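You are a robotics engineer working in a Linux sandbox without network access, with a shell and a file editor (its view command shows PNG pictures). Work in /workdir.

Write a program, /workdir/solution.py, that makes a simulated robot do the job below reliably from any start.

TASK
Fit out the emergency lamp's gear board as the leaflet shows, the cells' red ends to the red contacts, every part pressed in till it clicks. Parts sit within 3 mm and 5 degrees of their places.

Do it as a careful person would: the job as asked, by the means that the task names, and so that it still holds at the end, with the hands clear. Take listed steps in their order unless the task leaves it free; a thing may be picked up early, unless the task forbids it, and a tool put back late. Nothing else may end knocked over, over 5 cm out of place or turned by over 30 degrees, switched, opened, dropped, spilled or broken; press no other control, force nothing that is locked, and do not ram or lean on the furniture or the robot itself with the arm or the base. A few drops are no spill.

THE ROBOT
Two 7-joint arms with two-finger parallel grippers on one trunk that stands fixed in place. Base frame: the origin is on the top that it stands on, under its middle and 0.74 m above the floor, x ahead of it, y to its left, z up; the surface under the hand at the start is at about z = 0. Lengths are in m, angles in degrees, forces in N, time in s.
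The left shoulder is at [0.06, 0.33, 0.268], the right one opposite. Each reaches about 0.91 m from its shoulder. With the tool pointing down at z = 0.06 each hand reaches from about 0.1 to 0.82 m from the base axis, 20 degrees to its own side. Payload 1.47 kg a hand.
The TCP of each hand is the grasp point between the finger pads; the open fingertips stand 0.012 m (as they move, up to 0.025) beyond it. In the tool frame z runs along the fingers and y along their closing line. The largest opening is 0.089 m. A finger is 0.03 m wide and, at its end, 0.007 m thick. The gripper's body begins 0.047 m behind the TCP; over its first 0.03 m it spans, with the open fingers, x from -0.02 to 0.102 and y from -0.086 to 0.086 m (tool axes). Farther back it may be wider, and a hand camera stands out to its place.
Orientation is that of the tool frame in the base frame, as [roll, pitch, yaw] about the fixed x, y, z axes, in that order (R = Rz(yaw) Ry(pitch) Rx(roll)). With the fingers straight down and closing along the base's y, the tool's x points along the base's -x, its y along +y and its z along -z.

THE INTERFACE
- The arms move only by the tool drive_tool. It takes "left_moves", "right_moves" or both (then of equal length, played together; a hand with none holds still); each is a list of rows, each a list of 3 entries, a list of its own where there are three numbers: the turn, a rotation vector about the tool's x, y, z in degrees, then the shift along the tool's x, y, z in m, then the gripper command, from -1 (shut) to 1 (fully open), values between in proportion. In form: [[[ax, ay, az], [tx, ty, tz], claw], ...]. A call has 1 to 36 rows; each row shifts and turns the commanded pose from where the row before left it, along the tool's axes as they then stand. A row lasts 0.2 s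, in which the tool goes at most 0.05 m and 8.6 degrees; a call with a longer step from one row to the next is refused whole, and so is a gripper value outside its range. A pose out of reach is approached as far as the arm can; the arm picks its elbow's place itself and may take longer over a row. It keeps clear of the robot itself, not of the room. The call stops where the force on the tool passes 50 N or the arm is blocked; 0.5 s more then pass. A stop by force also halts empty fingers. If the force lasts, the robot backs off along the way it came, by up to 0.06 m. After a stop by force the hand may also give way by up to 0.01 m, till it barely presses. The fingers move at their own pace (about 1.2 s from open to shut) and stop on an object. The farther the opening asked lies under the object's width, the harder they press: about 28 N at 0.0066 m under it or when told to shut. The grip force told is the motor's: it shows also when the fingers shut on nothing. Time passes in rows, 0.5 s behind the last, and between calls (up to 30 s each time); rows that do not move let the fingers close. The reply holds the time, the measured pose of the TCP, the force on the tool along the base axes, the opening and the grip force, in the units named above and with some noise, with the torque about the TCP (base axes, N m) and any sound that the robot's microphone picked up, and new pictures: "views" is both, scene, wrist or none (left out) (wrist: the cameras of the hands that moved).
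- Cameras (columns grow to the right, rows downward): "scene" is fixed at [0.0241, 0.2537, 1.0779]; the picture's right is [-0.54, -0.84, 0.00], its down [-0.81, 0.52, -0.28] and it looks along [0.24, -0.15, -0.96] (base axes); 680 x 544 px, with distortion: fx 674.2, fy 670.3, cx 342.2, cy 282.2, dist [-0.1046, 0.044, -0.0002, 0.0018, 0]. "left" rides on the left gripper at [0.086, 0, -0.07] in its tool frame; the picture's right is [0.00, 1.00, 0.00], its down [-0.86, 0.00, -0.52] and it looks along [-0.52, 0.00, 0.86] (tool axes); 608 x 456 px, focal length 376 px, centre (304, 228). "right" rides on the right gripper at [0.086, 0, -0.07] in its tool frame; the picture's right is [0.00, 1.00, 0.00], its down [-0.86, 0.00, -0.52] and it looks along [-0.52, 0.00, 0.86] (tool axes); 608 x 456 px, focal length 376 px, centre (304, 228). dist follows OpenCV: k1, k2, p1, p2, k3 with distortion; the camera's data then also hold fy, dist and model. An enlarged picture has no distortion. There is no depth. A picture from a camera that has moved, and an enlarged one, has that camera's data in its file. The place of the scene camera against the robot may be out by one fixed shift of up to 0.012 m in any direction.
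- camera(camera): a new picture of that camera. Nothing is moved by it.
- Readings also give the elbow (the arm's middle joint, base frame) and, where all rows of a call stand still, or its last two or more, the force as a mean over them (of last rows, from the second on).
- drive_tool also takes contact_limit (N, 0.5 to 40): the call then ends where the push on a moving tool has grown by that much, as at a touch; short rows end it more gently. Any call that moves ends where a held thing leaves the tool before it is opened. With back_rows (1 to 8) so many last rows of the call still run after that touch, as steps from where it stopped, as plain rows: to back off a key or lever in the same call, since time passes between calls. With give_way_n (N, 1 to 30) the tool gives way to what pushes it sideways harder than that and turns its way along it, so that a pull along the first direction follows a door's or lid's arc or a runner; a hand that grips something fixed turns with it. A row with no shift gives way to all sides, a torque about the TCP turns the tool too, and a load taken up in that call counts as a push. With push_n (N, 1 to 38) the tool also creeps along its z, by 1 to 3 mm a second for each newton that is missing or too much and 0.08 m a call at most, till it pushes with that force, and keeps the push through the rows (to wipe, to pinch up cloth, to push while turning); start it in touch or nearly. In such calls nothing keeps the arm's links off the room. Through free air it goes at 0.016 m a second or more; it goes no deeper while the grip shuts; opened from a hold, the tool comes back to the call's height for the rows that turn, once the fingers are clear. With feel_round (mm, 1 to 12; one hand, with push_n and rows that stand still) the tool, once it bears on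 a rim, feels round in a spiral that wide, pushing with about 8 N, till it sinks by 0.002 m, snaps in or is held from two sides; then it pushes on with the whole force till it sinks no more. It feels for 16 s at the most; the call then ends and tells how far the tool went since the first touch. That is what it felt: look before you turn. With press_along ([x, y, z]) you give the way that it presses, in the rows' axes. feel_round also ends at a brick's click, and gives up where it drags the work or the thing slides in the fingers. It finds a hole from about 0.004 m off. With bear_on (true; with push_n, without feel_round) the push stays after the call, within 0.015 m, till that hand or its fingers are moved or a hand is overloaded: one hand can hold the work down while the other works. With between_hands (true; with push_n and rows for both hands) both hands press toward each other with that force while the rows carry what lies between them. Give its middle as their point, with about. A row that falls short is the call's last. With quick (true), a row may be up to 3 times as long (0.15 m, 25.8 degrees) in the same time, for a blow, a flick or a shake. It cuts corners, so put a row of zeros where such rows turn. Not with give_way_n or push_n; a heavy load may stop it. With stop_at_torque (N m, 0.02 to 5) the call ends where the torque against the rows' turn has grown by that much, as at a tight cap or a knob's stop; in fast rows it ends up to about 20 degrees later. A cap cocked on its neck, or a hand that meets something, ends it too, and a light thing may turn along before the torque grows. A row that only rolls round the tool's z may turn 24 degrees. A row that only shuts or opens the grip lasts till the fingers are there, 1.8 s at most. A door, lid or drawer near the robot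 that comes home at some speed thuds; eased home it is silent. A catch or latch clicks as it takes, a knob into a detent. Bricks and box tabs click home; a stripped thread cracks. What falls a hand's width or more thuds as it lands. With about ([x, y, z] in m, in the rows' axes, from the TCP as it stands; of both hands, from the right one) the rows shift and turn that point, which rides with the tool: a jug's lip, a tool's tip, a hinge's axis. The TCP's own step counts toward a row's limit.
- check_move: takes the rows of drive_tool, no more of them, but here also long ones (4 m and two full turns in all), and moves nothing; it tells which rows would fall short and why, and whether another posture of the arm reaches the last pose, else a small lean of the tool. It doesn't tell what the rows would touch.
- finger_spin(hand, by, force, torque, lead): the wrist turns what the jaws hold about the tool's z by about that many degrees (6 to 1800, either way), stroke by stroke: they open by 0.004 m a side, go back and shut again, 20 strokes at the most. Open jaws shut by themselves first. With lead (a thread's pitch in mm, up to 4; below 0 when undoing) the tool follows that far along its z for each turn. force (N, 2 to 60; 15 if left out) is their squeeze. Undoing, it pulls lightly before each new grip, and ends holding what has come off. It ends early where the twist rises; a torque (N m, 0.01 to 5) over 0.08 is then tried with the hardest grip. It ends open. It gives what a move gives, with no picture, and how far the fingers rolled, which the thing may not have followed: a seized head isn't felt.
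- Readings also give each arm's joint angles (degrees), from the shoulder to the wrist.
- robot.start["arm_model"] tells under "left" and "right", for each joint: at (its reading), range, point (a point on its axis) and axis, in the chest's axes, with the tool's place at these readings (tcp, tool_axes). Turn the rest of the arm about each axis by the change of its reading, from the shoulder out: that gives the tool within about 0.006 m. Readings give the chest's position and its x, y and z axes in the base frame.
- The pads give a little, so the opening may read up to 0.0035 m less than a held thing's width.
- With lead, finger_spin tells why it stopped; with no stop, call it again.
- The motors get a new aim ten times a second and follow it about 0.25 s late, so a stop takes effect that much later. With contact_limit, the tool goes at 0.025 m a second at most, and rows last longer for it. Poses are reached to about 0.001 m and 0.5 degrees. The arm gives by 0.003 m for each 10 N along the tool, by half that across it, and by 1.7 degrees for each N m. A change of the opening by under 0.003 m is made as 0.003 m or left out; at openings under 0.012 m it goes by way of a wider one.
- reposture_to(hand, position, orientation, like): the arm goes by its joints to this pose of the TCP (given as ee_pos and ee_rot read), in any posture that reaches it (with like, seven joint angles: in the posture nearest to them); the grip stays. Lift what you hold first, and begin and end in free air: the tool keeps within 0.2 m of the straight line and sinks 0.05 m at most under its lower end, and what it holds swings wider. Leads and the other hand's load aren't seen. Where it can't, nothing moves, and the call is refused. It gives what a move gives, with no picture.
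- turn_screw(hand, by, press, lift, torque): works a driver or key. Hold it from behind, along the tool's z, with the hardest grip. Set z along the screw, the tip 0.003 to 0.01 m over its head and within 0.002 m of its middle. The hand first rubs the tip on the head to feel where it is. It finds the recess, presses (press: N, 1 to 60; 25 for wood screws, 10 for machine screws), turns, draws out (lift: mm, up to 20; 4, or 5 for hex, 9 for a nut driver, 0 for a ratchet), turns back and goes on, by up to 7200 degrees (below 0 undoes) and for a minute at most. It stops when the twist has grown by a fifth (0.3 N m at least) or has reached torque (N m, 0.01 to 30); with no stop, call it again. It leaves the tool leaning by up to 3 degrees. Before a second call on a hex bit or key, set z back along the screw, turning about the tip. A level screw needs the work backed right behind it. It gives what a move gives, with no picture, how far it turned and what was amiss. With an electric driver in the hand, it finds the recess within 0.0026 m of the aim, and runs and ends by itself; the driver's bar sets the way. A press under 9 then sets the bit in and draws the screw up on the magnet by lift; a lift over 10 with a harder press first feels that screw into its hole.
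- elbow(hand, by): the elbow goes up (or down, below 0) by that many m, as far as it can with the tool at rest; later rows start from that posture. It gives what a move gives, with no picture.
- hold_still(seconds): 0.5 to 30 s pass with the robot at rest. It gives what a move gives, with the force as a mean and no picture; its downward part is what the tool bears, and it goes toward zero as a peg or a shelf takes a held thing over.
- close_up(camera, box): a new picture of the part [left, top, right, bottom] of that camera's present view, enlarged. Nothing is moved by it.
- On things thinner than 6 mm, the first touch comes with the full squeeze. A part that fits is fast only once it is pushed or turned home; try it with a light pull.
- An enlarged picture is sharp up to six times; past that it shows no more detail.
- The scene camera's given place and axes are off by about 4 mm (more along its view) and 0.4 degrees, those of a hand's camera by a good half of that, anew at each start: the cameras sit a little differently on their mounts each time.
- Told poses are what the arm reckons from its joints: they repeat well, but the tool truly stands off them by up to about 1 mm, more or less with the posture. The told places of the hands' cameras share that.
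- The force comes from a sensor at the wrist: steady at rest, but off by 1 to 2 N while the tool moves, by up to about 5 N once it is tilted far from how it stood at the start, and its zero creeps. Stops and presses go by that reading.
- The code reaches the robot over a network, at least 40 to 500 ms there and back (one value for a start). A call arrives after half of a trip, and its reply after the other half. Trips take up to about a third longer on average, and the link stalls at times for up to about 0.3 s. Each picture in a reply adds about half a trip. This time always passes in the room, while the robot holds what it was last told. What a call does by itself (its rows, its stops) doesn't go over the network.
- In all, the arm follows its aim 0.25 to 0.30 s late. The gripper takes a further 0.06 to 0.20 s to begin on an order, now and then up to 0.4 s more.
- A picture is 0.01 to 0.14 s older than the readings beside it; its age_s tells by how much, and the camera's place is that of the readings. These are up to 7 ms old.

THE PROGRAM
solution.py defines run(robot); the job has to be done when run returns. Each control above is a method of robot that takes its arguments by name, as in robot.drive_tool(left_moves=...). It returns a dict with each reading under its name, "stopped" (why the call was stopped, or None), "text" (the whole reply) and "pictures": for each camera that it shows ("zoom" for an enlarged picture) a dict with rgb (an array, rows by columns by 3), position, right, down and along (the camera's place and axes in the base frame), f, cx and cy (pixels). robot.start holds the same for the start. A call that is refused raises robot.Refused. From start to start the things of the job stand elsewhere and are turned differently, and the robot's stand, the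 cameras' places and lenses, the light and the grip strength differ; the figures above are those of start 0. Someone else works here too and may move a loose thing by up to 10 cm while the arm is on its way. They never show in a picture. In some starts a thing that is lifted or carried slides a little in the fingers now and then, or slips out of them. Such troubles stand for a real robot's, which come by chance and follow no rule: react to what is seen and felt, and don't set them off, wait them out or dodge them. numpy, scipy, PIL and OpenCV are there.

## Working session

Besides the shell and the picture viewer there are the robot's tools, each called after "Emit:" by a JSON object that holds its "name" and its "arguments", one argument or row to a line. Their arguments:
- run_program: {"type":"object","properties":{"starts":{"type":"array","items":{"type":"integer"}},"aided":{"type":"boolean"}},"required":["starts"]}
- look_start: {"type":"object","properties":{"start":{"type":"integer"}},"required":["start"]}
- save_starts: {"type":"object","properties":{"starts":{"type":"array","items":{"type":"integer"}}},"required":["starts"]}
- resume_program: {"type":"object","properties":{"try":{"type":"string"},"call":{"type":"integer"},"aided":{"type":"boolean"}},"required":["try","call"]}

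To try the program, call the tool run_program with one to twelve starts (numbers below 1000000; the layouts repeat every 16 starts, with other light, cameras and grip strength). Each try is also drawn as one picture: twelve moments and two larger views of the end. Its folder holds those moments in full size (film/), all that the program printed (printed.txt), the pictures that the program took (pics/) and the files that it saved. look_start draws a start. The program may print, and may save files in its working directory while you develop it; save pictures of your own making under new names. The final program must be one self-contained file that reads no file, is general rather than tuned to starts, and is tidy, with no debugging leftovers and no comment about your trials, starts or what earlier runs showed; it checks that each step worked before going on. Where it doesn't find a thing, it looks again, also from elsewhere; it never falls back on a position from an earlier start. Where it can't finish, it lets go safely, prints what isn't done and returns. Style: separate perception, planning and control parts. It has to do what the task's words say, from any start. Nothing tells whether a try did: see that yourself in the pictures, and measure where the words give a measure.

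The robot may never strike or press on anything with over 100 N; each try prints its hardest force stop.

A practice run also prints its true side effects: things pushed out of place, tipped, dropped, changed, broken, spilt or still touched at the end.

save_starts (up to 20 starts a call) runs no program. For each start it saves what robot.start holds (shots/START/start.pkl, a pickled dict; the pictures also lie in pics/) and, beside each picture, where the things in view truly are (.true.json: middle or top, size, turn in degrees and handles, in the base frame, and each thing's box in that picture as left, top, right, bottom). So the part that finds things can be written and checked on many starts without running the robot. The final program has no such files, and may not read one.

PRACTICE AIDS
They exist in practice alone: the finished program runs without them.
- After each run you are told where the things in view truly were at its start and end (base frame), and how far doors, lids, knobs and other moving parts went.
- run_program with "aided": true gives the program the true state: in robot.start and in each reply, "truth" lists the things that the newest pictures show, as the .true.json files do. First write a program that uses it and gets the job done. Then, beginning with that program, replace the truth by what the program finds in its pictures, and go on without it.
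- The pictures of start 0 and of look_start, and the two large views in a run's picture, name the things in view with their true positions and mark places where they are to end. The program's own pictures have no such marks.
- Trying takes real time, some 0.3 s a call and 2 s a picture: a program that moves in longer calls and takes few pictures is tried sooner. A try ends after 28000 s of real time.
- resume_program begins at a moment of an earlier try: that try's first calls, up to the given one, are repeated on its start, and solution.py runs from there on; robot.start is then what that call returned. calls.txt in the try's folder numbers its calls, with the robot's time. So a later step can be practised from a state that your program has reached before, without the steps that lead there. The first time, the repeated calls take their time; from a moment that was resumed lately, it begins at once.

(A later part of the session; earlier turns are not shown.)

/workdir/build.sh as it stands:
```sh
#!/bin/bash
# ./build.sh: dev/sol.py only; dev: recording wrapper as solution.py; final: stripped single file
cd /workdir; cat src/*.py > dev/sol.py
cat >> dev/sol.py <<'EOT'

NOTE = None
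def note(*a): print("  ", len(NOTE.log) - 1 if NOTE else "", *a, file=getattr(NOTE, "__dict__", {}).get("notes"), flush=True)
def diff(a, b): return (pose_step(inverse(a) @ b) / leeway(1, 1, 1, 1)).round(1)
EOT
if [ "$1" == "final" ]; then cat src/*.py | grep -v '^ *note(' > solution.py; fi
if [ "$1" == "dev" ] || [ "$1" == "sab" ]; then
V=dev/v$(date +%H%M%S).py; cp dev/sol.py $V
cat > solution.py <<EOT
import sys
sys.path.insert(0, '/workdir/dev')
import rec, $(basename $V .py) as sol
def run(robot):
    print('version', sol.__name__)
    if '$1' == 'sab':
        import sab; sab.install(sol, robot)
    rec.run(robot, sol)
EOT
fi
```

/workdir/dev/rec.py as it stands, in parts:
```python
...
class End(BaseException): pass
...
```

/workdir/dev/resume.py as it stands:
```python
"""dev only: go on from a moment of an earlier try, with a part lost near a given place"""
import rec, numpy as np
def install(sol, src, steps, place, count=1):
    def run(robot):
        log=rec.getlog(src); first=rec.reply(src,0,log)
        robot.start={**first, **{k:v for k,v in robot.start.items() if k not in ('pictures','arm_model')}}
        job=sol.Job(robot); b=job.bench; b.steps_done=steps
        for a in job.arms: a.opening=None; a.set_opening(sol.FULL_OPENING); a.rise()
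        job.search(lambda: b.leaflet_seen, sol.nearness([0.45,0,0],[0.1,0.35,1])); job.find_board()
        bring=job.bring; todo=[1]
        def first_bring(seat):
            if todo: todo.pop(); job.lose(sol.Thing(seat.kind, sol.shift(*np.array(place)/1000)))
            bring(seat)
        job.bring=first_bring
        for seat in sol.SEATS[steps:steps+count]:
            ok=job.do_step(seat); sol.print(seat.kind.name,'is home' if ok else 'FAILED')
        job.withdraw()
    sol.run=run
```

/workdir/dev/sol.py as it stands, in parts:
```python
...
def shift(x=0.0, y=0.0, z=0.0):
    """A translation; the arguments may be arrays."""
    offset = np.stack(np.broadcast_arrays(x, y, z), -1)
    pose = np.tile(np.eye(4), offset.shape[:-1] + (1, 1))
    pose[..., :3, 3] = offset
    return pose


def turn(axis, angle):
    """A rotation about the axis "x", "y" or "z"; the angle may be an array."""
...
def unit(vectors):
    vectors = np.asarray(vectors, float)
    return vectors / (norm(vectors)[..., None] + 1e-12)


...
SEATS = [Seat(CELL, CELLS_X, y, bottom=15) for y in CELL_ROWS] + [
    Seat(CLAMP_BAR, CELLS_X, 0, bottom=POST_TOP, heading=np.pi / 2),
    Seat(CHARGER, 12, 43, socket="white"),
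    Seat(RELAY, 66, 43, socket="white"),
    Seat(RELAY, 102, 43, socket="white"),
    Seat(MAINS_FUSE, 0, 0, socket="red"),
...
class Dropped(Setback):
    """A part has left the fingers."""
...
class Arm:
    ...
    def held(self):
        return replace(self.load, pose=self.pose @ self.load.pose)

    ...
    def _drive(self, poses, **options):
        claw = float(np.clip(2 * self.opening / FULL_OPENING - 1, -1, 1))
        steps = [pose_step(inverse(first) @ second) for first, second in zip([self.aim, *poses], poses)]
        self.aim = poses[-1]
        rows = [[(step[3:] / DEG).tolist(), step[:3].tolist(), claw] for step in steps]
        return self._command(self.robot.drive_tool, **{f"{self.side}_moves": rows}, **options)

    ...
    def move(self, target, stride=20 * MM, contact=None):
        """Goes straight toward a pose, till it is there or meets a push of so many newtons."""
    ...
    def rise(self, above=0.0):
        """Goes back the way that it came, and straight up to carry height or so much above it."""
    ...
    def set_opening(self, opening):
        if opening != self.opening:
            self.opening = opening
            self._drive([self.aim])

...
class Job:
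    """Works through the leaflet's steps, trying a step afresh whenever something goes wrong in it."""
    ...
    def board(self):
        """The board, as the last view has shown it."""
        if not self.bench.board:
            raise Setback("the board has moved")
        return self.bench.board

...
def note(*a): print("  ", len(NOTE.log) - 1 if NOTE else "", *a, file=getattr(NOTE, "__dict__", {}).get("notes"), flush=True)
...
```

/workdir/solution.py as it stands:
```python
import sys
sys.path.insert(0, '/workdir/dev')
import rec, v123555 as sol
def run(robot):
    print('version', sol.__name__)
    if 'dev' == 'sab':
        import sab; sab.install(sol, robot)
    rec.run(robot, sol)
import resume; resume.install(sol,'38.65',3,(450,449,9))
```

Emit:
{"name": "resume_program", "arguments": {
  "try": "038_start65",
  "call": 174,
  "aided": true
}}

```text
start 65: the program ran to its end; ended at 493 s after 91 calls; force stops 0; side effects: none; picture: runs/039_start65/film.png
truly, at the start (base frame, m): gear board middle [0.16, 0.103, 0.022], turned 86.0 degrees; charger module middle [0.368, -0.274, 0.019], turned -93.0 degrees; plug-in relay middle [0.374, -0.159, 0.019], turned -93.0 degrees; plug-in relay middle [0.296, -0.295, 0.019], turned -95.0 degrees; mains fuse middle [0.306, -0.161, 0.016], turned -91.0 degrees; battery fuse middle [0.234, -0.229, 0.016], turned -97.0 degrees; narrow terminal block middle [0.228, -0.293, 0.015], turned -89.0 degrees; medium terminal block middle [0.3, -0.229, 0.015], turned -98.0 degrees; wide terminal block middle [0.236, -0.157, 0.015], turned -88.0 degrees; battery cell middle [0.417, 0.407, 0.009], turned -126.0 degrees; battery cell middle [0.383, 0.263, 0.009], turned -4.0 degrees; battery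 cell middle [0.38, 0.047, 0.009], turned 84.0 degrees; cell clamp bar middle [0.335, 0.442, 0.005], turned -151.0 degrees; test button cap middle [0.202, 0.416, 0.007], turned -56.0 degrees; leaflet middle [0.549, 0.085, 0.133], turned -90.0 degrees; cell rack middle [0.26, 0.315, 0.005], turned -90.0 degrees
truly, at the end (base frame, m): gear board middle [0.16, 0.103, 0.022], turned 86.0 degrees; charger module middle [0.368, -0.274, 0.019], turned -93.0 degrees; plug-in relay middle [0.374, -0.159, 0.019], turned -93.0 degrees; plug-in relay middle [0.296, -0.295, 0.019], turned -95.0 degrees; mains fuse middle [0.306, -0.161, 0.016], turned -91.0 degrees; battery fuse middle [0.234, -0.229, 0.016], turned -97.0 degrees; narrow terminal block middle [0.228, -0.293, 0.015], turned -89.0 degrees; medium terminal block middle [0.3, -0.229, 0.015], turned -98.0 degrees; wide terminal block middle [0.236, -0.157, 0.015], turned -88.0 degrees; battery cell middle [0.123, 0.03, 0.025], turned 86.0 degrees; battery cell middle [0.185, 0.026, 0.024], turned 86.0 degrees; battery cell middle [0.154, 0.028, 0.024], turned 86.0 degrees; cell clamp bar middle [0.154, 0.028, 0.038], turned 86.0 degrees; test button cap middle [0.202, 0.416, 0.007], turned -56.0 degrees
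version v123555
calls 92 real 185 cpu 15 home 1
```

```bash
cd /workdir; cat runs/039_start65/notes.txt | cut -c1-170; cat dev/sab.py; cat dev/calls.py
```

```text
   8 search right []
   11 search right []
   14 search right []
   22 calibration 0.9 [ 0.6  0.8  0.4 -0.1  0.9  0.2  0.   0.2  0.   0.3 -0.2  0. ]
   22 mount [ 1.4  1.9  1.1 -0.   0.3  0.1]
   22 found clamp bar [450. 449.   9.] None
   29 search left [('clam', 0.9)]
   29 plan left [451. 448.   7.] [ -17.   -2.    2.  144.    2.   37. -136.] 19.2
   37 calibration 1.2 [-0.   0.1 -1.2  0.4 -0.5 -0.2 -0.1  0.  -0.1  0.8 -0.8  0. ]
   37 mount [-0.1  0.3 -3.1  0.1 -0.1 -0. ]
   42 pick left [448.8 447.2  11.8] -120 90 1.0 lean 0 cost 14.5 False
   46 refit 1.0 [-0.3 -0.6 -0.1  0.   0.   0.3]
   59 plan left [346. 162.   4.] [  27.  -14.    4.  157.    2.   35. -121.] -0.5
   62 pick left [345.3 161.8   6.9] -150 1 0.89 lean 0 cost -0.5 True
   66 refit 1.0 [ 0.2  0.1 -0.8 -0.2  0.4  0. ]
   71 refit 0.96 [-0.2 -0.1 -0.2  0.   0.1  0.1]
   74 refit 0.97 [-0.1  0.  -0.1  0.   0.1  0. ]
   74 board 0.95 [-0.1 -0.1 -0.1  0.1 -0.  -0. ]
   76 touch [ 0.5 -0.  -2.   0.1 -0.  -0.2] [ 0.2 -0.2  1.4]
   82 top -0.1
   86 press 1.4 [-0.4  2.5 16.5] 1
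   89 check 0.98 [ 0.3  0.1  0.2 -0.  -0.4  0.1] -1.5 True
clamp bar is home
"""dev only: lets parts fall at random places, to practise finding and fetching them again"""
import numpy as np, rec
def install(sol, robot, p=0.75, most=1):
    rnd=np.random.default_rng(int(abs(robot.start['left_ee_pos'][0])*1e4+abs(robot.start['right_ee_pos'][1])*1e7)); count={}
    def drop(arm, way):
        pose=arm.held; w=arm.width
        arm.load=None; arm.opening=w+0.006
        arm._drive([sol.shift(*way*(k+1))@arm.aim for k in range(3)])
        arm.rise(); arm.set_opening(0.0)
        sol.note("SAB dropped", pose.kind.name, (pose.place*1000).round())
        raise sol.Dropped(pose)
    def due(job,share):
        k=job.bench.steps_done
        if count.get(k,0)<most and rnd.random()<p*share: count[k]=count.get(k,0)+1; return True
    def way(): a=rnd.uniform(0,6.28); return np.array([np.cos(a),np.sin(a),0])*rnd.uniform(0,0.02)
    put_in, pick_up = sol.Job.put_in, sol.Job.pick_up
    def new_pick(job, transfer):
        pick_up(job, transfer)
        if due(job,0.3):
            arm=transfer.arm; arm.move(sol.shift(*way()*2)@arm.aim); drop(arm, way())
    def new_put(job, arm, seat):
        if due(job,1):
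            if rnd.random()<0.35:
                job.hold_over(arm, seat); arm.move(sol.raised(job.tool_at_seat(arm, seat), rnd.uniform(seat.kind.lead_in+0.006,0.055)), stride=0.005, contact=4); drop(arm, way()*0)
            inward=sol.unit((job.bench.board.place-arm.held.place)*[1,1,0])
            arm.move(sol.shift(*(way()*1.5+inward*rnd.uniform(0,0.03)))@arm.aim); drop(arm, way())
        put_in(job, arm, seat)
    sol.Job.put_in, sol.Job.pick_up = new_put, new_pick
import rec,sys,numpy as np
np.set_printoptions(suppress=True,linewidth=200)
n=sys.argv[1]; a,b=int(sys.argv[2]),int(sys.argv[3]); name=sys.argv[4] if len(sys.argv)>4 else None
log=rec.getlog(n)
for i in range(a,min(b+1,len(log))):
    f,k,r=log[i]
    side=k.get('hand') or k.get('camera') or ('left' if 'left_moves' in k else 'right')
    rows=k.get(side+'_moves'); d=f"{len(rows)} rows {(np.sum([x[1] for x in rows],0)*1000).round(1)} claw {rows[0][2]:.2f} {({a:b for a,b in k.items() if 'moves' not in a}) or ''}" if rows else str(np.round(k.get('like',[]),0))
    if not isinstance(r,dict): print(i,f,side,d,np.round(k.get('position',0),3),'REFUSED',r); continue
    if side+'_ee_pos' not in r: print(i,f,k); continue
    extra=r['text'].split('time_s')[0].strip().replace('\n',' | ')
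    T=[(t['centre'],t['yaw'],t['tilt']) for t in r.get('truth') or [] if name and name in t['name']]
    print(i,f[:5],side[0],d,'t',r['time_s'],(np.array(r[side+'_ee_pos'])*1000).round(1),'w',r[side+'_gripper_width'],'gf',r[side+'_gripper_force'],'F',r[side+'_contact_force'],r.get('heard') or '',extra[:170],T or '')
```

```bash
cd /workdir; cat > dev/sab.py <<'EOF'
"""dev only: lets parts fall at random places, to practise finding and fetching them again"""
import numpy as np, rec
STOP=[99]; MOST={}; WILD=[True]
def install(sol, robot, p=0.75, most=1):
    rnd=np.random.default_rng(int(abs(robot.start['left_ee_pos'][0])*1e4+abs(robot.start['right_ee_pos'][1])*1e7)); count={}
    def drop(arm, way, spin=0):
        pose=arm.held; w=arm.width
        arm.load=None; arm.opening=w+0.006
        arm._drive([sol.shift(*way*(k+1))@arm.aim@sol.turn('z',spin*(k+1)) for k in range(3)])
        arm.rise(); arm.set_opening(0.0)
        sol.note("SAB dropped", pose.kind.name, (pose.place*1000).round())
        raise sol.Dropped(sol.replace(pose,pose=sol.shift(*way*2)@pose.pose))
    def due(job,share):
        k=job.bench.steps_done
        if count.get(k,0)<MOST.get(sol.SEATS[k].kind.name,most) and rnd.random()<p*share: count[k]=count.get(k,0)+1; return True
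    def way(): a=rnd.uniform(0,6.28); return np.array([np.cos(a),np.sin(a),0])*rnd.uniform(0,0.02)
    def wild(arm,offset):
        v=way()*1.5
        arm.move(sol.shift(*(offset-2*v+[0,0,rnd.uniform(0,0.04)]))@arm.aim@sol.turn('y',rnd.uniform(-.15,.15))@sol.turn('x',rnd.uniform(-.15,.15))@sol.turn('z',rnd.uniform(-.5,.5)))
        drop(arm,v,rnd.uniform(-.13,.13))
    put_in, pick_up, do_step = sol.Job.put_in, sol.Job.pick_up, sol.Job.do_step
    def new_pick(job, transfer):
        pick_up(job, transfer)
        if due(job,0.3): wild(transfer.arm, way()*2)
    def new_put(job, arm, seat):
        if due(job,1):
            inward=sol.unit((job.bench.board.place-arm.held.place)*[1,1,0])
            wild(arm, way()*2+inward*rnd.uniform(0,0.04))
        put_in(job, arm, seat)
    def new_step(job, seat):
        if job.bench.steps_done>=STOP[0]: raise rec.End()
        return do_step(job, seat)
    sol.Job.put_in, sol.Job.pick_up, sol.Job.do_step = new_put, new_pick, new_step
EOF
./build.sh sab; echo "import sab; sab.STOP[0]=5; sab.MOST.update({'cell':2,'clamp bar':3,'charger module':2})" >> solution.py
```

```text
(no output)
```

Emit:
{"name": "run_program", "arguments": {
  "starts": [80,81,82,83,85,86,87,88],
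  "aided": true
}}

```text
start 80: the program ran to its end; ended at 743 s after 422 calls; force stops 0; side effects: none; picture: runs/040_start80/film.png
truly, at the start (base frame, m): gear board middle [0.282, 0.155, 0.022], turned -32.0 degrees; charger module middle [0.358, -0.206, 0.019], turned -83.0 degrees; plug-in relay middle [0.344, -0.092, 0.019], turned -82.0 degrees; plug-in relay middle [0.292, -0.239, 0.019], turned -84.0 degrees; mains fuse middle [0.277, -0.106, 0.016], turned -80.0 degrees; battery fuse middle [0.218, -0.186, 0.016], turned -86.0 degrees; narrow terminal block middle [0.225, -0.25, 0.015], turned -79.0 degrees; medium terminal block middle [0.283, -0.174, 0.015], turned -87.0 degrees; wide terminal block middle [0.207, -0.115, 0.015], turned -78.0 degrees; battery cell middle [0.527, 0.346, 0.009], turned 45.0 degrees; battery cell middle [0.463, 0.426, 0.009], turned -81.0 degrees; leaflet middle [0.574, 0.082, 0.133], turned -87.0 degrees; cell rack middle [0.289, 0.353, 0.005], turned -93.0 degrees; component tray middle [0.283, -0.17, 0.006], turned -83.0 degrees
truly, at the end (base frame, m): gear board middle [0.282, 0.155, 0.022], turned -32.0 degrees; charger module middle [0.315, 0.185, 0.026], turned -32.0 degrees; plug-in relay middle [0.344, -0.092, 0.019], turned -82.0 degrees; plug-in relay middle [0.292, -0.239, 0.019], turned -84.0 degrees; mains fuse middle [0.277, -0.106, 0.016], turned -80.0 degrees; battery fuse middle [0.218, -0.186, 0.016], turned -86.0 degrees; narrow terminal block middle [0.225, -0.25, 0.015], turned -79.0 degrees; medium terminal block middle [0.283, -0.174, 0.015], turned -87.0 degrees; wide terminal block middle [0.207, -0.115, 0.015], turned -78.0 degrees; battery cell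 middle [0.218, 0.195, 0.024], turned -32.0 degrees; battery cell middle [0.235, 0.222, 0.024], turned -32.0 degrees; battery cell middle [0.202, 0.169, 0.024], turned -32.0 degrees; cell clamp bar middle [0.218, 0.196, 0.038], turned 148.0 degrees; cell rack middle [0.289, 0.353, 0.005], turned -93.0 degrees; leaflet middle [0.574, 0.082, 0.133], turned -87.0 degrees; component tray middle [0.283, -0.17, 0.006], turned -83.0 degrees
version v124729
calls 423 real 907 cpu 94 home 5
cell: it slipped out of the fingers. | cell: it slipped out of the fingers. | cell: it slipped out of the fingers. | cell: it slipped out of the fingers. | cell: it slipped out of the fingers. | cell: it slipped out of the fingers. | charger module: it slipped out of the fingers. | CAPPED

start 81: the program ran to its end; ended at 1162 s after 645 calls; force stops 0; side effects: none; picture: runs/040_start81/film.png
truly, at the start (base frame, m): gear board middle [0.16, 0.103, 0.022], turned 86.0 degrees; charger module middle [0.368, -0.274, 0.019], turned -93.0 degrees; plug-in relay middle [0.374, -0.159, 0.019], turned -93.0 degrees; plug-in relay middle [0.296, -0.295, 0.019], turned -95.0 degrees; mains fuse middle [0.306, -0.161, 0.016], turned -91.0 degrees; battery fuse middle [0.234, -0.229, 0.016], turned -97.0 degrees; narrow terminal block middle [0.228, -0.293, 0.015], turned -89.0 degrees; medium terminal block middle [0.3, -0.229, 0.015], turned -98.0 degrees; wide terminal block middle [0.236, -0.157, 0.015], turned -88.0 degrees; battery cell middle [0.417, 0.407, 0.009], turned -126.0 degrees; battery cell middle [0.383, 0.263, 0.009], turned -4.0 degrees; battery cell middle [0.38, 0.047, 0.009], turned 84.0 degrees; cell clamp bar middle [0.335, 0.442, 0.005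], turned -151.0 degrees; test button cap middle [0.202, 0.416, 0.007], turned -56.0 degrees; leaflet middle [0.549, 0.085, 0.133], turned -90.0 degrees; cell rack middle [0.26, 0.315, 0.005], turned -90.0 degrees
truly, at the end (base frame, m): gear board middle [0.16, 0.103, 0.022], turned 86.0 degrees; charger module middle [0.368, -0.274, 0.019], turned -93.0 degrees; plug-in relay middle [0.374, -0.159, 0.019], turned -93.0 degrees; plug-in relay middle [0.296, -0.295, 0.019], turned -95.0 degrees; mains fuse middle [0.306, -0.161, 0.016], turned -91.0 degrees; battery fuse middle [0.234, -0.229, 0.016], turned -97.0 degrees; narrow terminal block middle [0.228, -0.293, 0.015], turned -89.0 degrees; medium terminal block middle [0.3, -0.229, 0.015], turned -98.0 degrees; wide terminal block middle [0.236, -0.157, 0.015], turned -88.0 degrees; battery cell middle [0.123, 0.03, 0.024], turned 86.0 degrees; battery cell middle [0.185, 0.026, 0.024], turned 86.0 degrees; battery cell middle [-0.121, 0.074, 0.009], turned 97.0 degrees; cell clamp bar middle [0.335, 0.442, 0.005], turned -151.0 degrees; test button cap middle [0.202, 0.416, 0.007], turned -56.0 degrees
version v124729
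calls 646 real 1317 cpu 168 home 2
cell: it slipped out of the fingers. | cell: it slipped out of the fingers. | cell: it slipped out of the fingers. | cell: it slipped out of the fingers. | cell: it is nowhere to be seen. | cell: it is nowhere to be seen. | cell: it is nowhere to be seen. | cell: it is nowhere to be seen. | cell: it is nowhere to be seen. | Not done: cell, clamp bar, charger module, relay, relay, mains fuse, battery fuse, button cap, medium terminal block, wide terminal block, narrow terminal block

start 82: the program ran to its end; ended at 903 s after 438 calls; force stops 0; side effects: none; picture: runs/040_start82/film.png
truly, at the start (base frame, m): gear board middle [0.214, 0.065, 0.022], turned 135.0 degrees; charger module middle [0.355, -0.317, 0.019], turned -82.0 degrees; plug-in relay middle [0.338, -0.203, 0.019], turned -81.0 degrees; plug-in relay middle [0.289, -0.351, 0.019], turned -83.0 degrees; mains fuse middle [0.272, -0.218, 0.016], turned -79.0 degrees; battery fuse middle [0.215, -0.299, 0.016], turned -85.0 degrees; narrow terminal block middle [0.222, -0.363, 0.015], turned -78.0 degrees; medium terminal block middle [0.28, -0.286, 0.015], turned -86.0 degrees; wide terminal block middle [0.203, -0.228, 0.015], turned -77.0 degrees; battery cell middle [0.434, 0.069, 0.009], turned -62.0 degrees; battery cell middle [0.483, 0.322, 0.009], turned 75.0 degrees; battery cell middle [0.459, 0.202, 0.009], turned 133.0 degrees; cell clamp bar middle [0.241, 0.524, 0.005], turned 53.0 degrees; test button cap middle [0.308, 0.41, 0.007], turned 15.0 degrees; leaflet middle [0.607, -0.009, 0.133], turned -92.0 degrees; component tray middle [0.279, -0.282, 0.006], turned -82.0 degrees
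truly, at the end (base frame, m): gear board middle [0.214, 0.064, 0.022], turned 135.0 degrees; charger module middle [0.176, 0.042, 0.026], turned 135.0 degrees; plug-in relay middle [0.338, -0.203, 0.019], turned -81.0 degrees; plug-in relay middle [0.289, -0.351, 0.019], turned -83.0 degrees; mains fuse middle [0.272, -0.218, 0.016], turned -79.0 degrees; battery fuse middle [0.215, -0.299, 0.016], turned -85.0 degrees; narrow terminal block middle [0.222, -0.363, 0.015], turned -78.0 degrees; medium terminal block middle [0.28, -0.286, 0.015], turned -86.0 degrees; wide terminal block middle [0.203, -0.228, 0.015], turned -77.0 degrees; battery cell middle [0.289, 0.033, 0.024], turned 135.0 degrees; battery cell middle [0.268, 0.011, 0.024], turned 135.0 degrees; battery cell middle [0.246, -0.011, 0.024], turned 135.0 degrees; cell clamp bar middle [0.268, 0.011, 0.038], turned -45.0 degrees; cell rack middle [0.322, 0.312, 0.005], turned -93.0 degrees; component tray middle [0.279, -0.282, 0.006], turned -82.0 degrees; leaflet middle [0.607, -0.009, 0.133], turned -92.0 degrees
version v124729
calls 439 real 1057 cpu 119 home 5
cell: it is not between the fingers. | cell: it slipped out of the fingers. | cell: it slipped out of the fingers. | cell: it slipped out of the fingers. | clamp bar: it slipped out of the fingers. | charger module: it slipped out of the fingers. | charger module: it slipped out of the fingers. | CAPPED

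start 83: the program ran to its end; ended at 1011 s after 591 calls; force stops 2, the hardest at 50 N; side effects: none; picture: runs/040_start83/film.png
truly, at the start (base frame, m): gear board middle [0.278, -0.071, 0.022], turned 116.0 degrees; charger module middle [0.326, -0.474, 0.019], turned -115.0 degrees; plug-in relay middle [0.374, -0.37, 0.019], turned -114.0 degrees; plug-in relay middle [0.252, -0.468, 0.019], turned -116.0 degrees; mains fuse middle [0.31, -0.347, 0.016], turned -112.0 degrees; battery fuse middle [0.218, -0.384, 0.016], turned -118.0 degrees; narrow terminal block middle [0.189, -0.441, 0.015], turned -111.0 degrees; medium terminal block middle [0.279, -0.408, 0.015], turned -119.0 degrees; wide terminal block middle [0.246, -0.318, 0.015], turned -110.0 degrees; battery cell middle [0.132, 0.229, 0.009], turned -143.0 degrees; battery cell middle [0.423, 0.13, 0.009], turned 178.0 degrees; test button cap middle [0.07, 0.068, 0.007], turned 157.0 degrees; leaflet middle [0.587, -0.078, 0.133], turned -87.0 degrees; cell rack middle [0.302, 0.172, 0.005], turned -92.0 degrees; reflector cup middle [0.337, -0.89, 0.021], turned -90.0 degrees; reflector cup middle [0.409, -0.888, 0.021], turned -90.0 degrees
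truly, at the end (base frame, m): gear board middle [0.278, -0.071, 0.022], turned 116.0 degrees; charger module middle [0.234, -0.079, 0.026], turned 116.0 degrees; plug-in relay middle [0.374, -0.37, 0.019], turned -114.0 degrees; plug-in relay middle [0.252, -0.468, 0.019], turned -116.0 degrees; mains fuse middle [0.31, -0.347, 0.016], turned -112.0 degrees; battery fuse middle [0.218, -0.384, 0.016], turned -118.0 degrees; narrow terminal block middle [0.189, -0.441, 0.015], turned -111.0 degrees; medium terminal block middle [0.279, -0.408, 0.015], turned -119.0 degrees; wide terminal block middle [0.246, -0.318, 0.015], turned -110.0 degrees; battery cell middle [0.339, -0.126, 0.024], turned 116.0 degrees; battery cell middle [0.311, -0.139, 0.024], turned 116.0 degrees; battery cell middle [0.283, -0.152, 0.024], turned 116.0 degrees; cell clamp bar middle [0.311, -0.139, 0.038], turned 116.0 degrees; test button cap middle [0.07, 0.068, 0.007], turned 157.0 degrees; cell rack middle [0.302, 0.172, 0.005], turned -92.0 degrees; component tray middle [0.281, -0.404, 0.006], turned -115.0 degrees
version v124729
calls 592 real 1327 cpu 139 home 5
cell: it slipped out of the fingers. | cell: it slipped out of the fingers. | cell: it slipped out of the fingers. | cell: it slipped out of the fingers. | clamp bar: it slipped out of the fingers. | clamp bar: it slipped out of the fingers. | clamp bar: it slipped out of the fingers. | clamp bar: it has not clicked. | clamp bar: it has not clicked. | clamp bar: the left arm was stopped on its way. | clamp bar: the left arm was stopped on its way. | charger module: it slipped out of the fingers. | charger module: it slipped out of the fingers. | CAPPED

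start 85: the program ran to its end; ended at 804 s after 406 calls; force stops 0; side effects: none; picture: runs/040_start85/film.png
truly, at the start (base frame, m): gear board middle [0.258, -0.061, 0.022], turned 82.0 degrees; charger module middle [0.334, -0.387, 0.019], turned -78.0 degrees; plug-in relay middle [0.31, -0.274, 0.019], turned -77.0 degrees; plug-in relay middle [0.27, -0.426, 0.019], turned -80.0 degrees; mains fuse middle [0.245, -0.294, 0.016], turned -76.0 degrees; narrow terminal block middle [0.204, -0.441, 0.015], turned -74.0 degrees; medium terminal block middle [0.257, -0.361, 0.015], turned -83.0 degrees; battery cell middle [0.42, 0.024, 0.009], turned 80.0 degrees; battery cell middle [0.477, 0.306, 0.009], turned 162.0 degrees; battery cell middle [0.21, 0.137, 0.011], turned -4.0 degrees; cell clamp bar middle [0.209, 0.275, 0.005], turned -59.0 degrees; test button cap middle [0.443, 0.088, 0.007], turned 176.0 degrees; leaflet middle [0.586, 0.016, 0.133], turned -85.0 degrees; cell rack middle [0.31, 0.165, 0.005], turned -90.0 degrees; reflector cup middle [0.337, -0.89, 0.021], turned -90.0 degrees; reflector tray middle [0.335, -0.96, 0.006], turned -90.0 degrees
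truly, at the end (base frame, m): gear board middle [0.258, -0.061, 0.022], turned 82.0 degrees; charger module middle [0.217, -0.043, 0.026], turned 82.0 degrees; plug-in relay middle [0.31, -0.274, 0.019], turned -77.0 degrees; mains fuse middle [0.245, -0.294, 0.016], turned -76.0 degrees; narrow terminal block middle [0.204, -0.441, 0.015], turned -74.0 degrees; battery cell middle [0.278, -0.14, 0.024], turned 81.0 degrees; battery cell middle [0.247, -0.135, 0.024], turned 81.0 degrees; battery cell middle [0.216, -0.131, 0.024], turned 82.0 degrees; cell clamp bar middle [0.247, -0.135, 0.038], turned -98.0 degrees; test button cap middle [0.443, 0.088, 0.007], turned 176.0 degrees; cell rack middle [0.31, 0.165, 0.005], turned -90.0 degrees; component tray middle [0.256, -0.357, 0.006], turned -78.0 degrees; leaflet middle [0.586, 0.016, 0.133], turned -85.0 degrees
version v124729
calls 407 real 1009 cpu 112 home 5
cell: it slipped out of the fingers. | cell: it slipped out of the fingers. | cell: it slipped out of the fingers. | cell: it slipped out of the fingers. | clamp bar: it slipped out of the fingers. | clamp bar: it slipped out of the fingers. | charger module: it slipped out of the fingers. | charger module: it slipped out of the fingers. | charger module: it is not between the fingers. | CAPPED

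start 86: the program ran to its end; ended at 691 s after 384 calls; force stops 0; side effects: none; picture: runs/040_start86/film.png
truly, at the start (base frame, m): gear board middle [0.327, 0.125, 0.022], turned -100.0 degrees; charger module middle [0.387, -0.206, 0.019], turned -63.0 degrees; plug-in relay middle [0.335, -0.104, 0.019], turned -62.0 degrees; plug-in relay middle [0.336, -0.26, 0.019], turned -65.0 degrees; mains fuse middle [0.277, -0.14, 0.016], turned -61.0 degrees; battery fuse middle [0.249, -0.235, 0.016], turned -66.0 degrees; narrow terminal block middle [0.277, -0.293, 0.015], turned -59.0 degrees; medium terminal block middle [0.306, -0.202, 0.015], turned -68.0 degrees; wide terminal block middle [0.215, -0.172, 0.015], turned -58.0 degrees; battery cell middle [0.115, 0.175, 0.009], turned -150.0 degrees; battery cell middle [0.271, 0.387, 0.013], turned -99.0 degrees; battery cell middle [0.393, 0.518, 0.009], turned 129.0 degrees; cell clamp bar middle [0.416, 0.337, 0.005], turned -171.0 degrees; test button cap middle [0.417, 0.593, 0.007], turned 134.0 degrees; component tray middle [0.305, -0.198, 0.006], turned -63.0 degrees; leaflet middle [0.582, 0.109, 0.133], turned -90.0 degrees
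truly, at the end (base frame, m): gear board middle [0.327, 0.125, 0.022], turned -100.0 degrees; charger module middle [0.367, 0.105, 0.026], turned 80.0 degrees; plug-in relay middle [0.335, -0.104, 0.019], turned -62.0 degrees; mains fuse middle [0.277, -0.14, 0.016], turned -61.0 degrees; battery cell middle [0.34, 0.199, 0.024], turned -100.0 degrees; battery cell middle [0.31, 0.204, 0.024], turned -100.0 degrees; battery cell middle [0.371, 0.193, 0.024], turned -101.0 degrees; cell clamp bar middle [0.34, 0.199, 0.038], turned -100.0 degrees; test button cap middle [0.417, 0.593, 0.007], turned 134.0 degrees; leaflet middle [0.582, 0.109, 0.133], turned -90.0 degrees; component tray middle [0.305, -0.198, 0.006], turned -63.0 degrees; cell rack middle [0.241, 0.413, 0.005], turned -72.0 degrees
version v124729
calls 385 real 844 cpu 89 home 5
cell: it slipped out of the fingers. | cell: it slipped out of the fingers. | cell: it slipped out of the fingers. | cell: it slipped out of the fingers. | clamp bar: it slipped out of the fingers. | clamp bar: it slipped out of the fingers. | charger module: it slipped out of the fingers. | charger module: it slipped out of the fingers. | CAPPED

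start 87: the program ran to its end; ended at 1590 s after 955 calls; force stops 0; side effects: none; picture: runs/040_start87/film.png
truly, at the start (base frame, m): gear board middle [0.337, -0.028, 0.022], turned -10.0 degrees; charger module middle [0.357, -0.405, 0.019], turned -106.0 degrees; plug-in relay middle [0.389, -0.294, 0.019], turned -105.0 degrees; plug-in relay middle [0.283, -0.409, 0.019], turned -108.0 degrees; mains fuse middle [0.322, -0.281, 0.016], turned -104.0 degrees; battery fuse middle [0.237, -0.331, 0.016], turned -109.0 degrees; narrow terminal block middle [0.217, -0.392, 0.015], turned -102.0 degrees; medium terminal block middle [0.301, -0.346, 0.015], turned -111.0 degrees; wide terminal block middle [0.255, -0.262, 0.015], turned -101.0 degrees; battery cell middle [0.097, 0.13, 0.009], turned -141.0 degrees; battery cell middle [0.319, 0.329, 0.009], turned 3.0 degrees; battery cell middle [0.16, 0.224, 0.009], turned 45.0 degrees; cell clamp bar middle [0.342, 0.432, 0.005], turned 119.0 degrees; test button cap middle [0.171, 0.021, 0.007], turned 148.0 degrees; cell rack middle [0.31, 0.165, 0.005], turned -90.0 degrees; leaflet middle [0.599, -0.081, 0.133], turned -88.0 degrees
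truly, at the end (base frame, m): gear board middle [0.337, -0.027, 0.022], turned -10.0 degrees; charger module middle [0.357, -0.405, 0.019], turned -106.0 degrees; plug-in relay middle [0.389, -0.294, 0.019], turned -105.0 degrees; plug-in relay middle [0.283, -0.409, 0.019], turned -108.0 degrees; mains fuse middle [0.322, -0.281, 0.016], turned -104.0 degrees; battery fuse middle [0.237, -0.331, 0.016], turned -109.0 degrees; narrow terminal block middle [0.217, -0.392, 0.015], turned -102.0 degrees; medium terminal block middle [0.301, -0.346, 0.015], turned -111.0 degrees; wide terminal block middle [0.255, -0.262, 0.015], turned -101.0 degrees; battery cell middle [0.25, -0.549, 0.009], turned -145.0 degrees; battery cell middle [0.271, 0.001, 0.02], turned 80.0 degrees; battery cell middle [0.16, 0.224, 0.009], turned 45.0 degrees; cell clamp bar middle [0.342, 0.432, 0.005], turned 119.0 degrees; test button cap middle [0.171, 0.021, 0.007], turned 148.0 degrees
version v124729
calls 956 real 2126 cpu 161 home 0
cell: it slipped out of the fingers. | cell: it slipped out of the fingers. | cell: no grasp reaches it. | cell: no grasp reaches it. | cell: it doesn't go into its seat. | cell: it doesn't go into its seat. | cell: it doesn't go into its seat. | cell: it doesn't go into its seat. | cell: it slipped out of the fingers. | cell: it doesn't go into its seat. | cell: it doesn't go into its seat. | cell: it slipped out of the fingers. | cell: it doesn't go into its seat. | cell: it doesn't go into its seat. | cell: it doesn't go into its seat. | cell: it slipped out of the fingers. | cell: it doesn't go into its seat. | cell: it slipped out of the fingers. | cell: it doesn't go into its seat. | N

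start 88: the program ran to its end; ended at 799 s after 434 calls; force stops 0; side effects: none; picture: runs/040_start88/film.png
truly, at the start (base frame, m): gear board middle [0.277, 0.041, 0.022], turned -106.0 degrees; charger module middle [0.367, -0.281, 0.019], turned -83.0 degrees; plug-in relay middle [0.353, -0.167, 0.019], turned -82.0 degrees; plug-in relay middle [0.301, -0.314, 0.019], turned -84.0 degrees; mains fuse middle [0.286, -0.181, 0.016], turned -80.0 degrees; battery fuse middle [0.228, -0.261, 0.016], turned -86.0 degrees; narrow terminal block middle [0.234, -0.325, 0.015], turned -79.0 degrees; medium terminal block middle [0.293, -0.249, 0.015], turned -87.0 degrees; wide terminal block middle [0.217, -0.19, 0.015], turned -78.0 degrees; battery cell middle [0.189, 0.295, 0.009], turned -132.0 degrees; battery cell middle [0.239, 0.508, 0.009], turned -26.0 degrees; battery cell middle [0.09, 0.112, 0.009], turned -99.0 degrees; cell clamp bar middle [0.474, 0.388, 0.005], turned -90.0 degrees; test button cap middle [0.422, 0.144, 0.007], turned 15.0 degrees; leaflet middle [0.556, 0.023, 0.133], turned -88.0 degrees; cell rack middle [0.327, 0.255, 0.005], turned -91.0 degrees
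truly, at the end (base frame, m): gear board middle [0.277, 0.041, 0.022], turned -106.0 degrees; charger module middle [0.315, 0.018, 0.026], turned 74.0 degrees; plug-in relay middle [0.353, -0.167, 0.019], turned -82.0 degrees; plug-in relay middle [0.301, -0.314, 0.019], turned -84.0 degrees; mains fuse middle [0.286, -0.181, 0.016], turned -80.0 degrees; battery fuse middle [0.228, -0.261, 0.016], turned -86.0 degrees; narrow terminal block middle [0.234, -0.325, 0.015], turned -79.0 degrees; medium terminal block middle [0.293, -0.249, 0.015], turned -87.0 degrees; wide terminal block middle [0.217, -0.19, 0.015], turned -78.0 degrees; battery cell middle [0.297, 0.113, 0.025], turned -106.0 degrees; battery cell middle [0.267, 0.122, 0.024], turned -106.0 degrees; battery cell middle [0.327, 0.105, 0.024], turned -106.0 degrees; cell clamp bar middle [0.297, 0.113, 0.038], turned -106.0 degrees; leaflet middle [0.556, 0.023, 0.133], turned -88.0 degrees; cell rack middle [0.327, 0.255, 0.005], turned -91.0 degrees; component tray middle [0.292, -0.245, 0.006], turned -83.0 degrees
version v124729
calls 435 real 1035 cpu 118 home 5
cell: it slipped out of the fingers. | cell: the right arm fell short. | cell: it slipped out of the fingers. | cell: it slipped out of the fingers. | charger module: it slipped out of the fingers. | charger module: it slipped out of the fingers. | CAPPED
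```

```bash
cd /workdir; sed -n '/3. The cell/,/4. The clamp/p' runs/040_start83/notes.txt | cut -c1-200 | tail -62; echo; sed -n 1,48p runs/040_start87/notes.txt | grep -v -E "search|calib|mount" | cut -c1-170; echo; grep -A6 SAB runs/040_start81/notes.txt | tail -8
```

```text
3. The cell is home.
   285 plan right [332. 253.   6.] [66. 42. -1. 78.  1. 60. 60.] 2.0
   289 pick right [333.5 253.3   5.9] 4 1 0.93 lean 0 cost -0.3 True
   293 refit 1.0 [ 0.1  0.3 -0.4 -0.   0.4 -0. ]
   301 SAB dropped clamp bar [330. -90.  91.]
Setback with the clamp bar: it slipped out of the fingers.
   301 at 
   310 fallen 1.21 1.0 1.14
   319 fallen 1.24 0.99 1.18
   319 found clamp bar [303. -38.  21.] (array([302.5, -38.4,  20.7]), 18, np.float64(0.99))
   319 plan left [303. -38.  21.] [ 54.  -3.   6. 152.   3.  13. -75.] 2.0
   325 pick left [302.5 -38.4  20.7] 46 18 0.99 lean 0 cost 2.0 True
   329 refit 0.97 [ 0.1 -0.2  0.3  0.8  0.1 -0. ]
   335 SAB dropped clamp bar [335.  17. 105.]
Setback with the clamp bar: it slipped out of the fingers.
   335 at 
   345 fallen 1.14 1.0 1.08
   345 found clamp bar [300. -28. 105.] (array([315.3,  -3.1,  18.9]), 13, np.float64(1.0))
   345 plan right [315.  -3.  19.] [ 40.  11.  10. 125.   3.  57.  24.] 1.2
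   350 pick right [315.3  -3.1  18.9] -156 13 1.0 lean 0 cost 1.2 True
   354 refit 0.92 [ 0.   0.5  0.6 -0.4 -0.1  0. ]
   361 SAB dropped clamp bar [ 285. -111.   96.]
Setback with the clamp bar: it slipped out of the fingers.
   361 at 
   370 fallen 1.18 1.0 1.11
   378 fallen 1.2 1.0 1.14
   378 found clamp bar [244. -41.  21.] (array([244.4, -41.2,  22. ]), 2, np.float64(1.0))
   378 plan left [244. -41.  22.] [ 64.   1.  -1. 141.  -1.  37. -62.] 1.3
   383 pick left [244.4 -41.2  22. ] -127 2 1.0 lean 0 cost 1.3 True
   387 refit 1.0 [-0.1 -0.  -0.1 -0.7 -0.2 -0. ]
   392 refit 0.98 [ 0.1  0.2  0.  -0.1  0.1 -0.1]
   395 refit 0.98 [ 0.   0.   0.  -0.1 -0.   0. ]
   395 board 0.96 [ 0.3  0.   0.1 -0.  -0.   0. ]
   397 touch [-0.  -0.4 -1.  -0.1  0.1  0.1] [-0.1 -0.3  0.2]
   404 top 0.5
   415 press 0.4 [ 0.   1.5 40.7] 0
   418 check 1.0 [-0.  -0.1  0.2  0.  -0.2 -0.3] 0.3 False
Setback with the clamp bar: it has not clicked.
   418 at 
   422 top 0.0
   433 press 0.1 [-0.5  3.  43.5] 0
   436 check 1.0 [-0.  -0.   0.2 -0.  -0.3 -0.4] 0.2 False
Setback with the clamp bar: it has not clicked.
   436 at 
   440 top 0.2
   451 press 0.2 [-0.8  1.1 42.7] 0
   452 stopped stopped in row 2 (left hand): the force on the tool passed its limit at 50 N (the readings are from after the stop); the commanded pose is now the mea 0.0
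Setback with the clamp bar: the left arm was stopped on its way.
   453 at 
   458 top 0.0
   469 press 0.2 [-1.3  1.  42.7] 0
   470 stopped stopped in row 2 (left hand): the force on the tool passed its limit at 50 N (the readings are from after the stop); the commanded pose is now the mea 0.0
Setback with the clamp bar: the left arm was stopped on its way.
   471 at 
   476 top -0.1
   487 press 0.0 [-0.7  2.7 43.9] 0
   490 check 1.0 [-0.2  0.3  0.2  0.  -0.3 -0.1] 0.0 False
4. The clamp bar is home.

   0 plan left [320. 331.   9.] [ -0. -35.   0. 172.   0.  44.   4.] 3.0
   16 pick left [318.7 329.3   8.5] 3 0 0.89 lean 0 cost 1.2 True
   20 refit 0.99 [-0.   0.1  0.1 -0.  -0.1  0. ]
   28 SAB dropped cell [226. -12. 101.]
Setback with the cell: it slipped out of the fingers.
   28 at 
   38 fallen 1.04 0.98 1.04
   38 found cell [262.  -5. 101.] (array([274.3,  19.3,  27.6]), 16, np.float64(0.98))
   38 plan left [274.  19.  28.] [ 87.  13. -27. 124.  -4.  64.  22.] 8.2
   42 pick left [274.3  19.3  27.6] -133 16 0.98 lean -15 cost 8.2 True
   46 refit 0.96 [-0.1 -0.4  0.2 -0.2  0.1 -0.6]
   53 SAB dropped cell [259.  12. 110.]
Setback with the cell: it slipped out of the fingers.
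   53 at 
   64 fallen 1.02 1.0 1.02
   64 found cell [292.   3. 110.] (array([264.2,  -9.1,  19.7]), 10, np.float64(1.0))
Setback with the cell: no grasp reaches it.
   64 at 
Setback with the cell: no grasp reaches it.
   66 at 
   72 plan right [ 97. 130.   8.] [ 82.  12.   1. 126.  -1.  42.  46.] 3.8
   88 pick right [ 96.6 129.8   9. ] -141 0 0.85 lean 0 cost 2.0 True
   92 refit 1.0 [ 0.3 -0.4 -0.3  0.  -0.2 -0. ]
   98 refit 0.9 [ 0.1 -0.1  0.2 -0.   0.2 -0.2]
   101 refit 0.99 [ 0.  0.  0. -0. -0. -0.]
   101 board 0.88 [-0.3  0.3 -0.1  0.  -0.   0. ]
   103 touch [ -0.4  -0.1 -13.9  -0.    0.    0.1] [0.3 0.  0.5]
   105 wiggled [ -0.4   0.3 -13.9   0.1   0.    0.1] [ 0.2 -0.2  1. ]
   107 wiggled [ -0.3   1.1 -14.2   0.1   0.    0.1] [0.  0.1 0.8]
   109 wiggled [ -0.6   2.  -14.2   0.1   0.    0.1] [-0.1 -0.4  1.2]
   111 refit 0.88 [ 0.   0.1  0.1 -0.   0.1 -0. ]
   114 refit 0.99 [-0.  -0.  -0.1  0.  -0.2  0. ]
   114 board 0.88 [-0.   0.4  0.1 -0.   0.   0. ]
   116 touch [ -0.6   0.5 -13.7  -0.   -0.1   0.1] [-0.1  0.1  0.3]
   118 wiggled [  0.2   0.3 -13.6   0.1  -0.1   0.1] [-0.4  0.   0.4]
   120 wiggled [ -0.6   0.9 -13.7   0.1  -0.1   0.1] [ 0.1 -0.8  0.7]
   122 wiggled [ -0.6   1.2 -13.5   0.1  -0.1   0.1] [ 0.2 -0.8  1.2]
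   124 refit 0.87 [ 0.   0.   0.1 -0.   0.1 -0. ]
   127 refit 0.99 [-0.  -0.  -0.  -0.  -0.2  0. ]
   127 board 0.87 [ 0.  -0.2 -0.1  0.   0.   0. ]
   129 touch [ -0.3   0.  -13.6  -0.   -0.1   0. ] [-0.5  0.4 -0.1]

--
   161 SAB dropped cell [182.   5.  72.]
Setback with the cell: it slipped out of the fingers.
   161 at 
   170 fallen 0.98 0.97 1.0
   170 found cell [188.  11.  72.] (array([195.8,  18.3,  31.6]), 15, np.float64(0.97))
   170 plan left [196.  18.  32.] [  -2.   66.   86.  113.  -47.  101. -136.] 8.9
   174 pick left [195.8  18.3  31.6] 116 15 0.97 lean 45 cost 8.9 True
```

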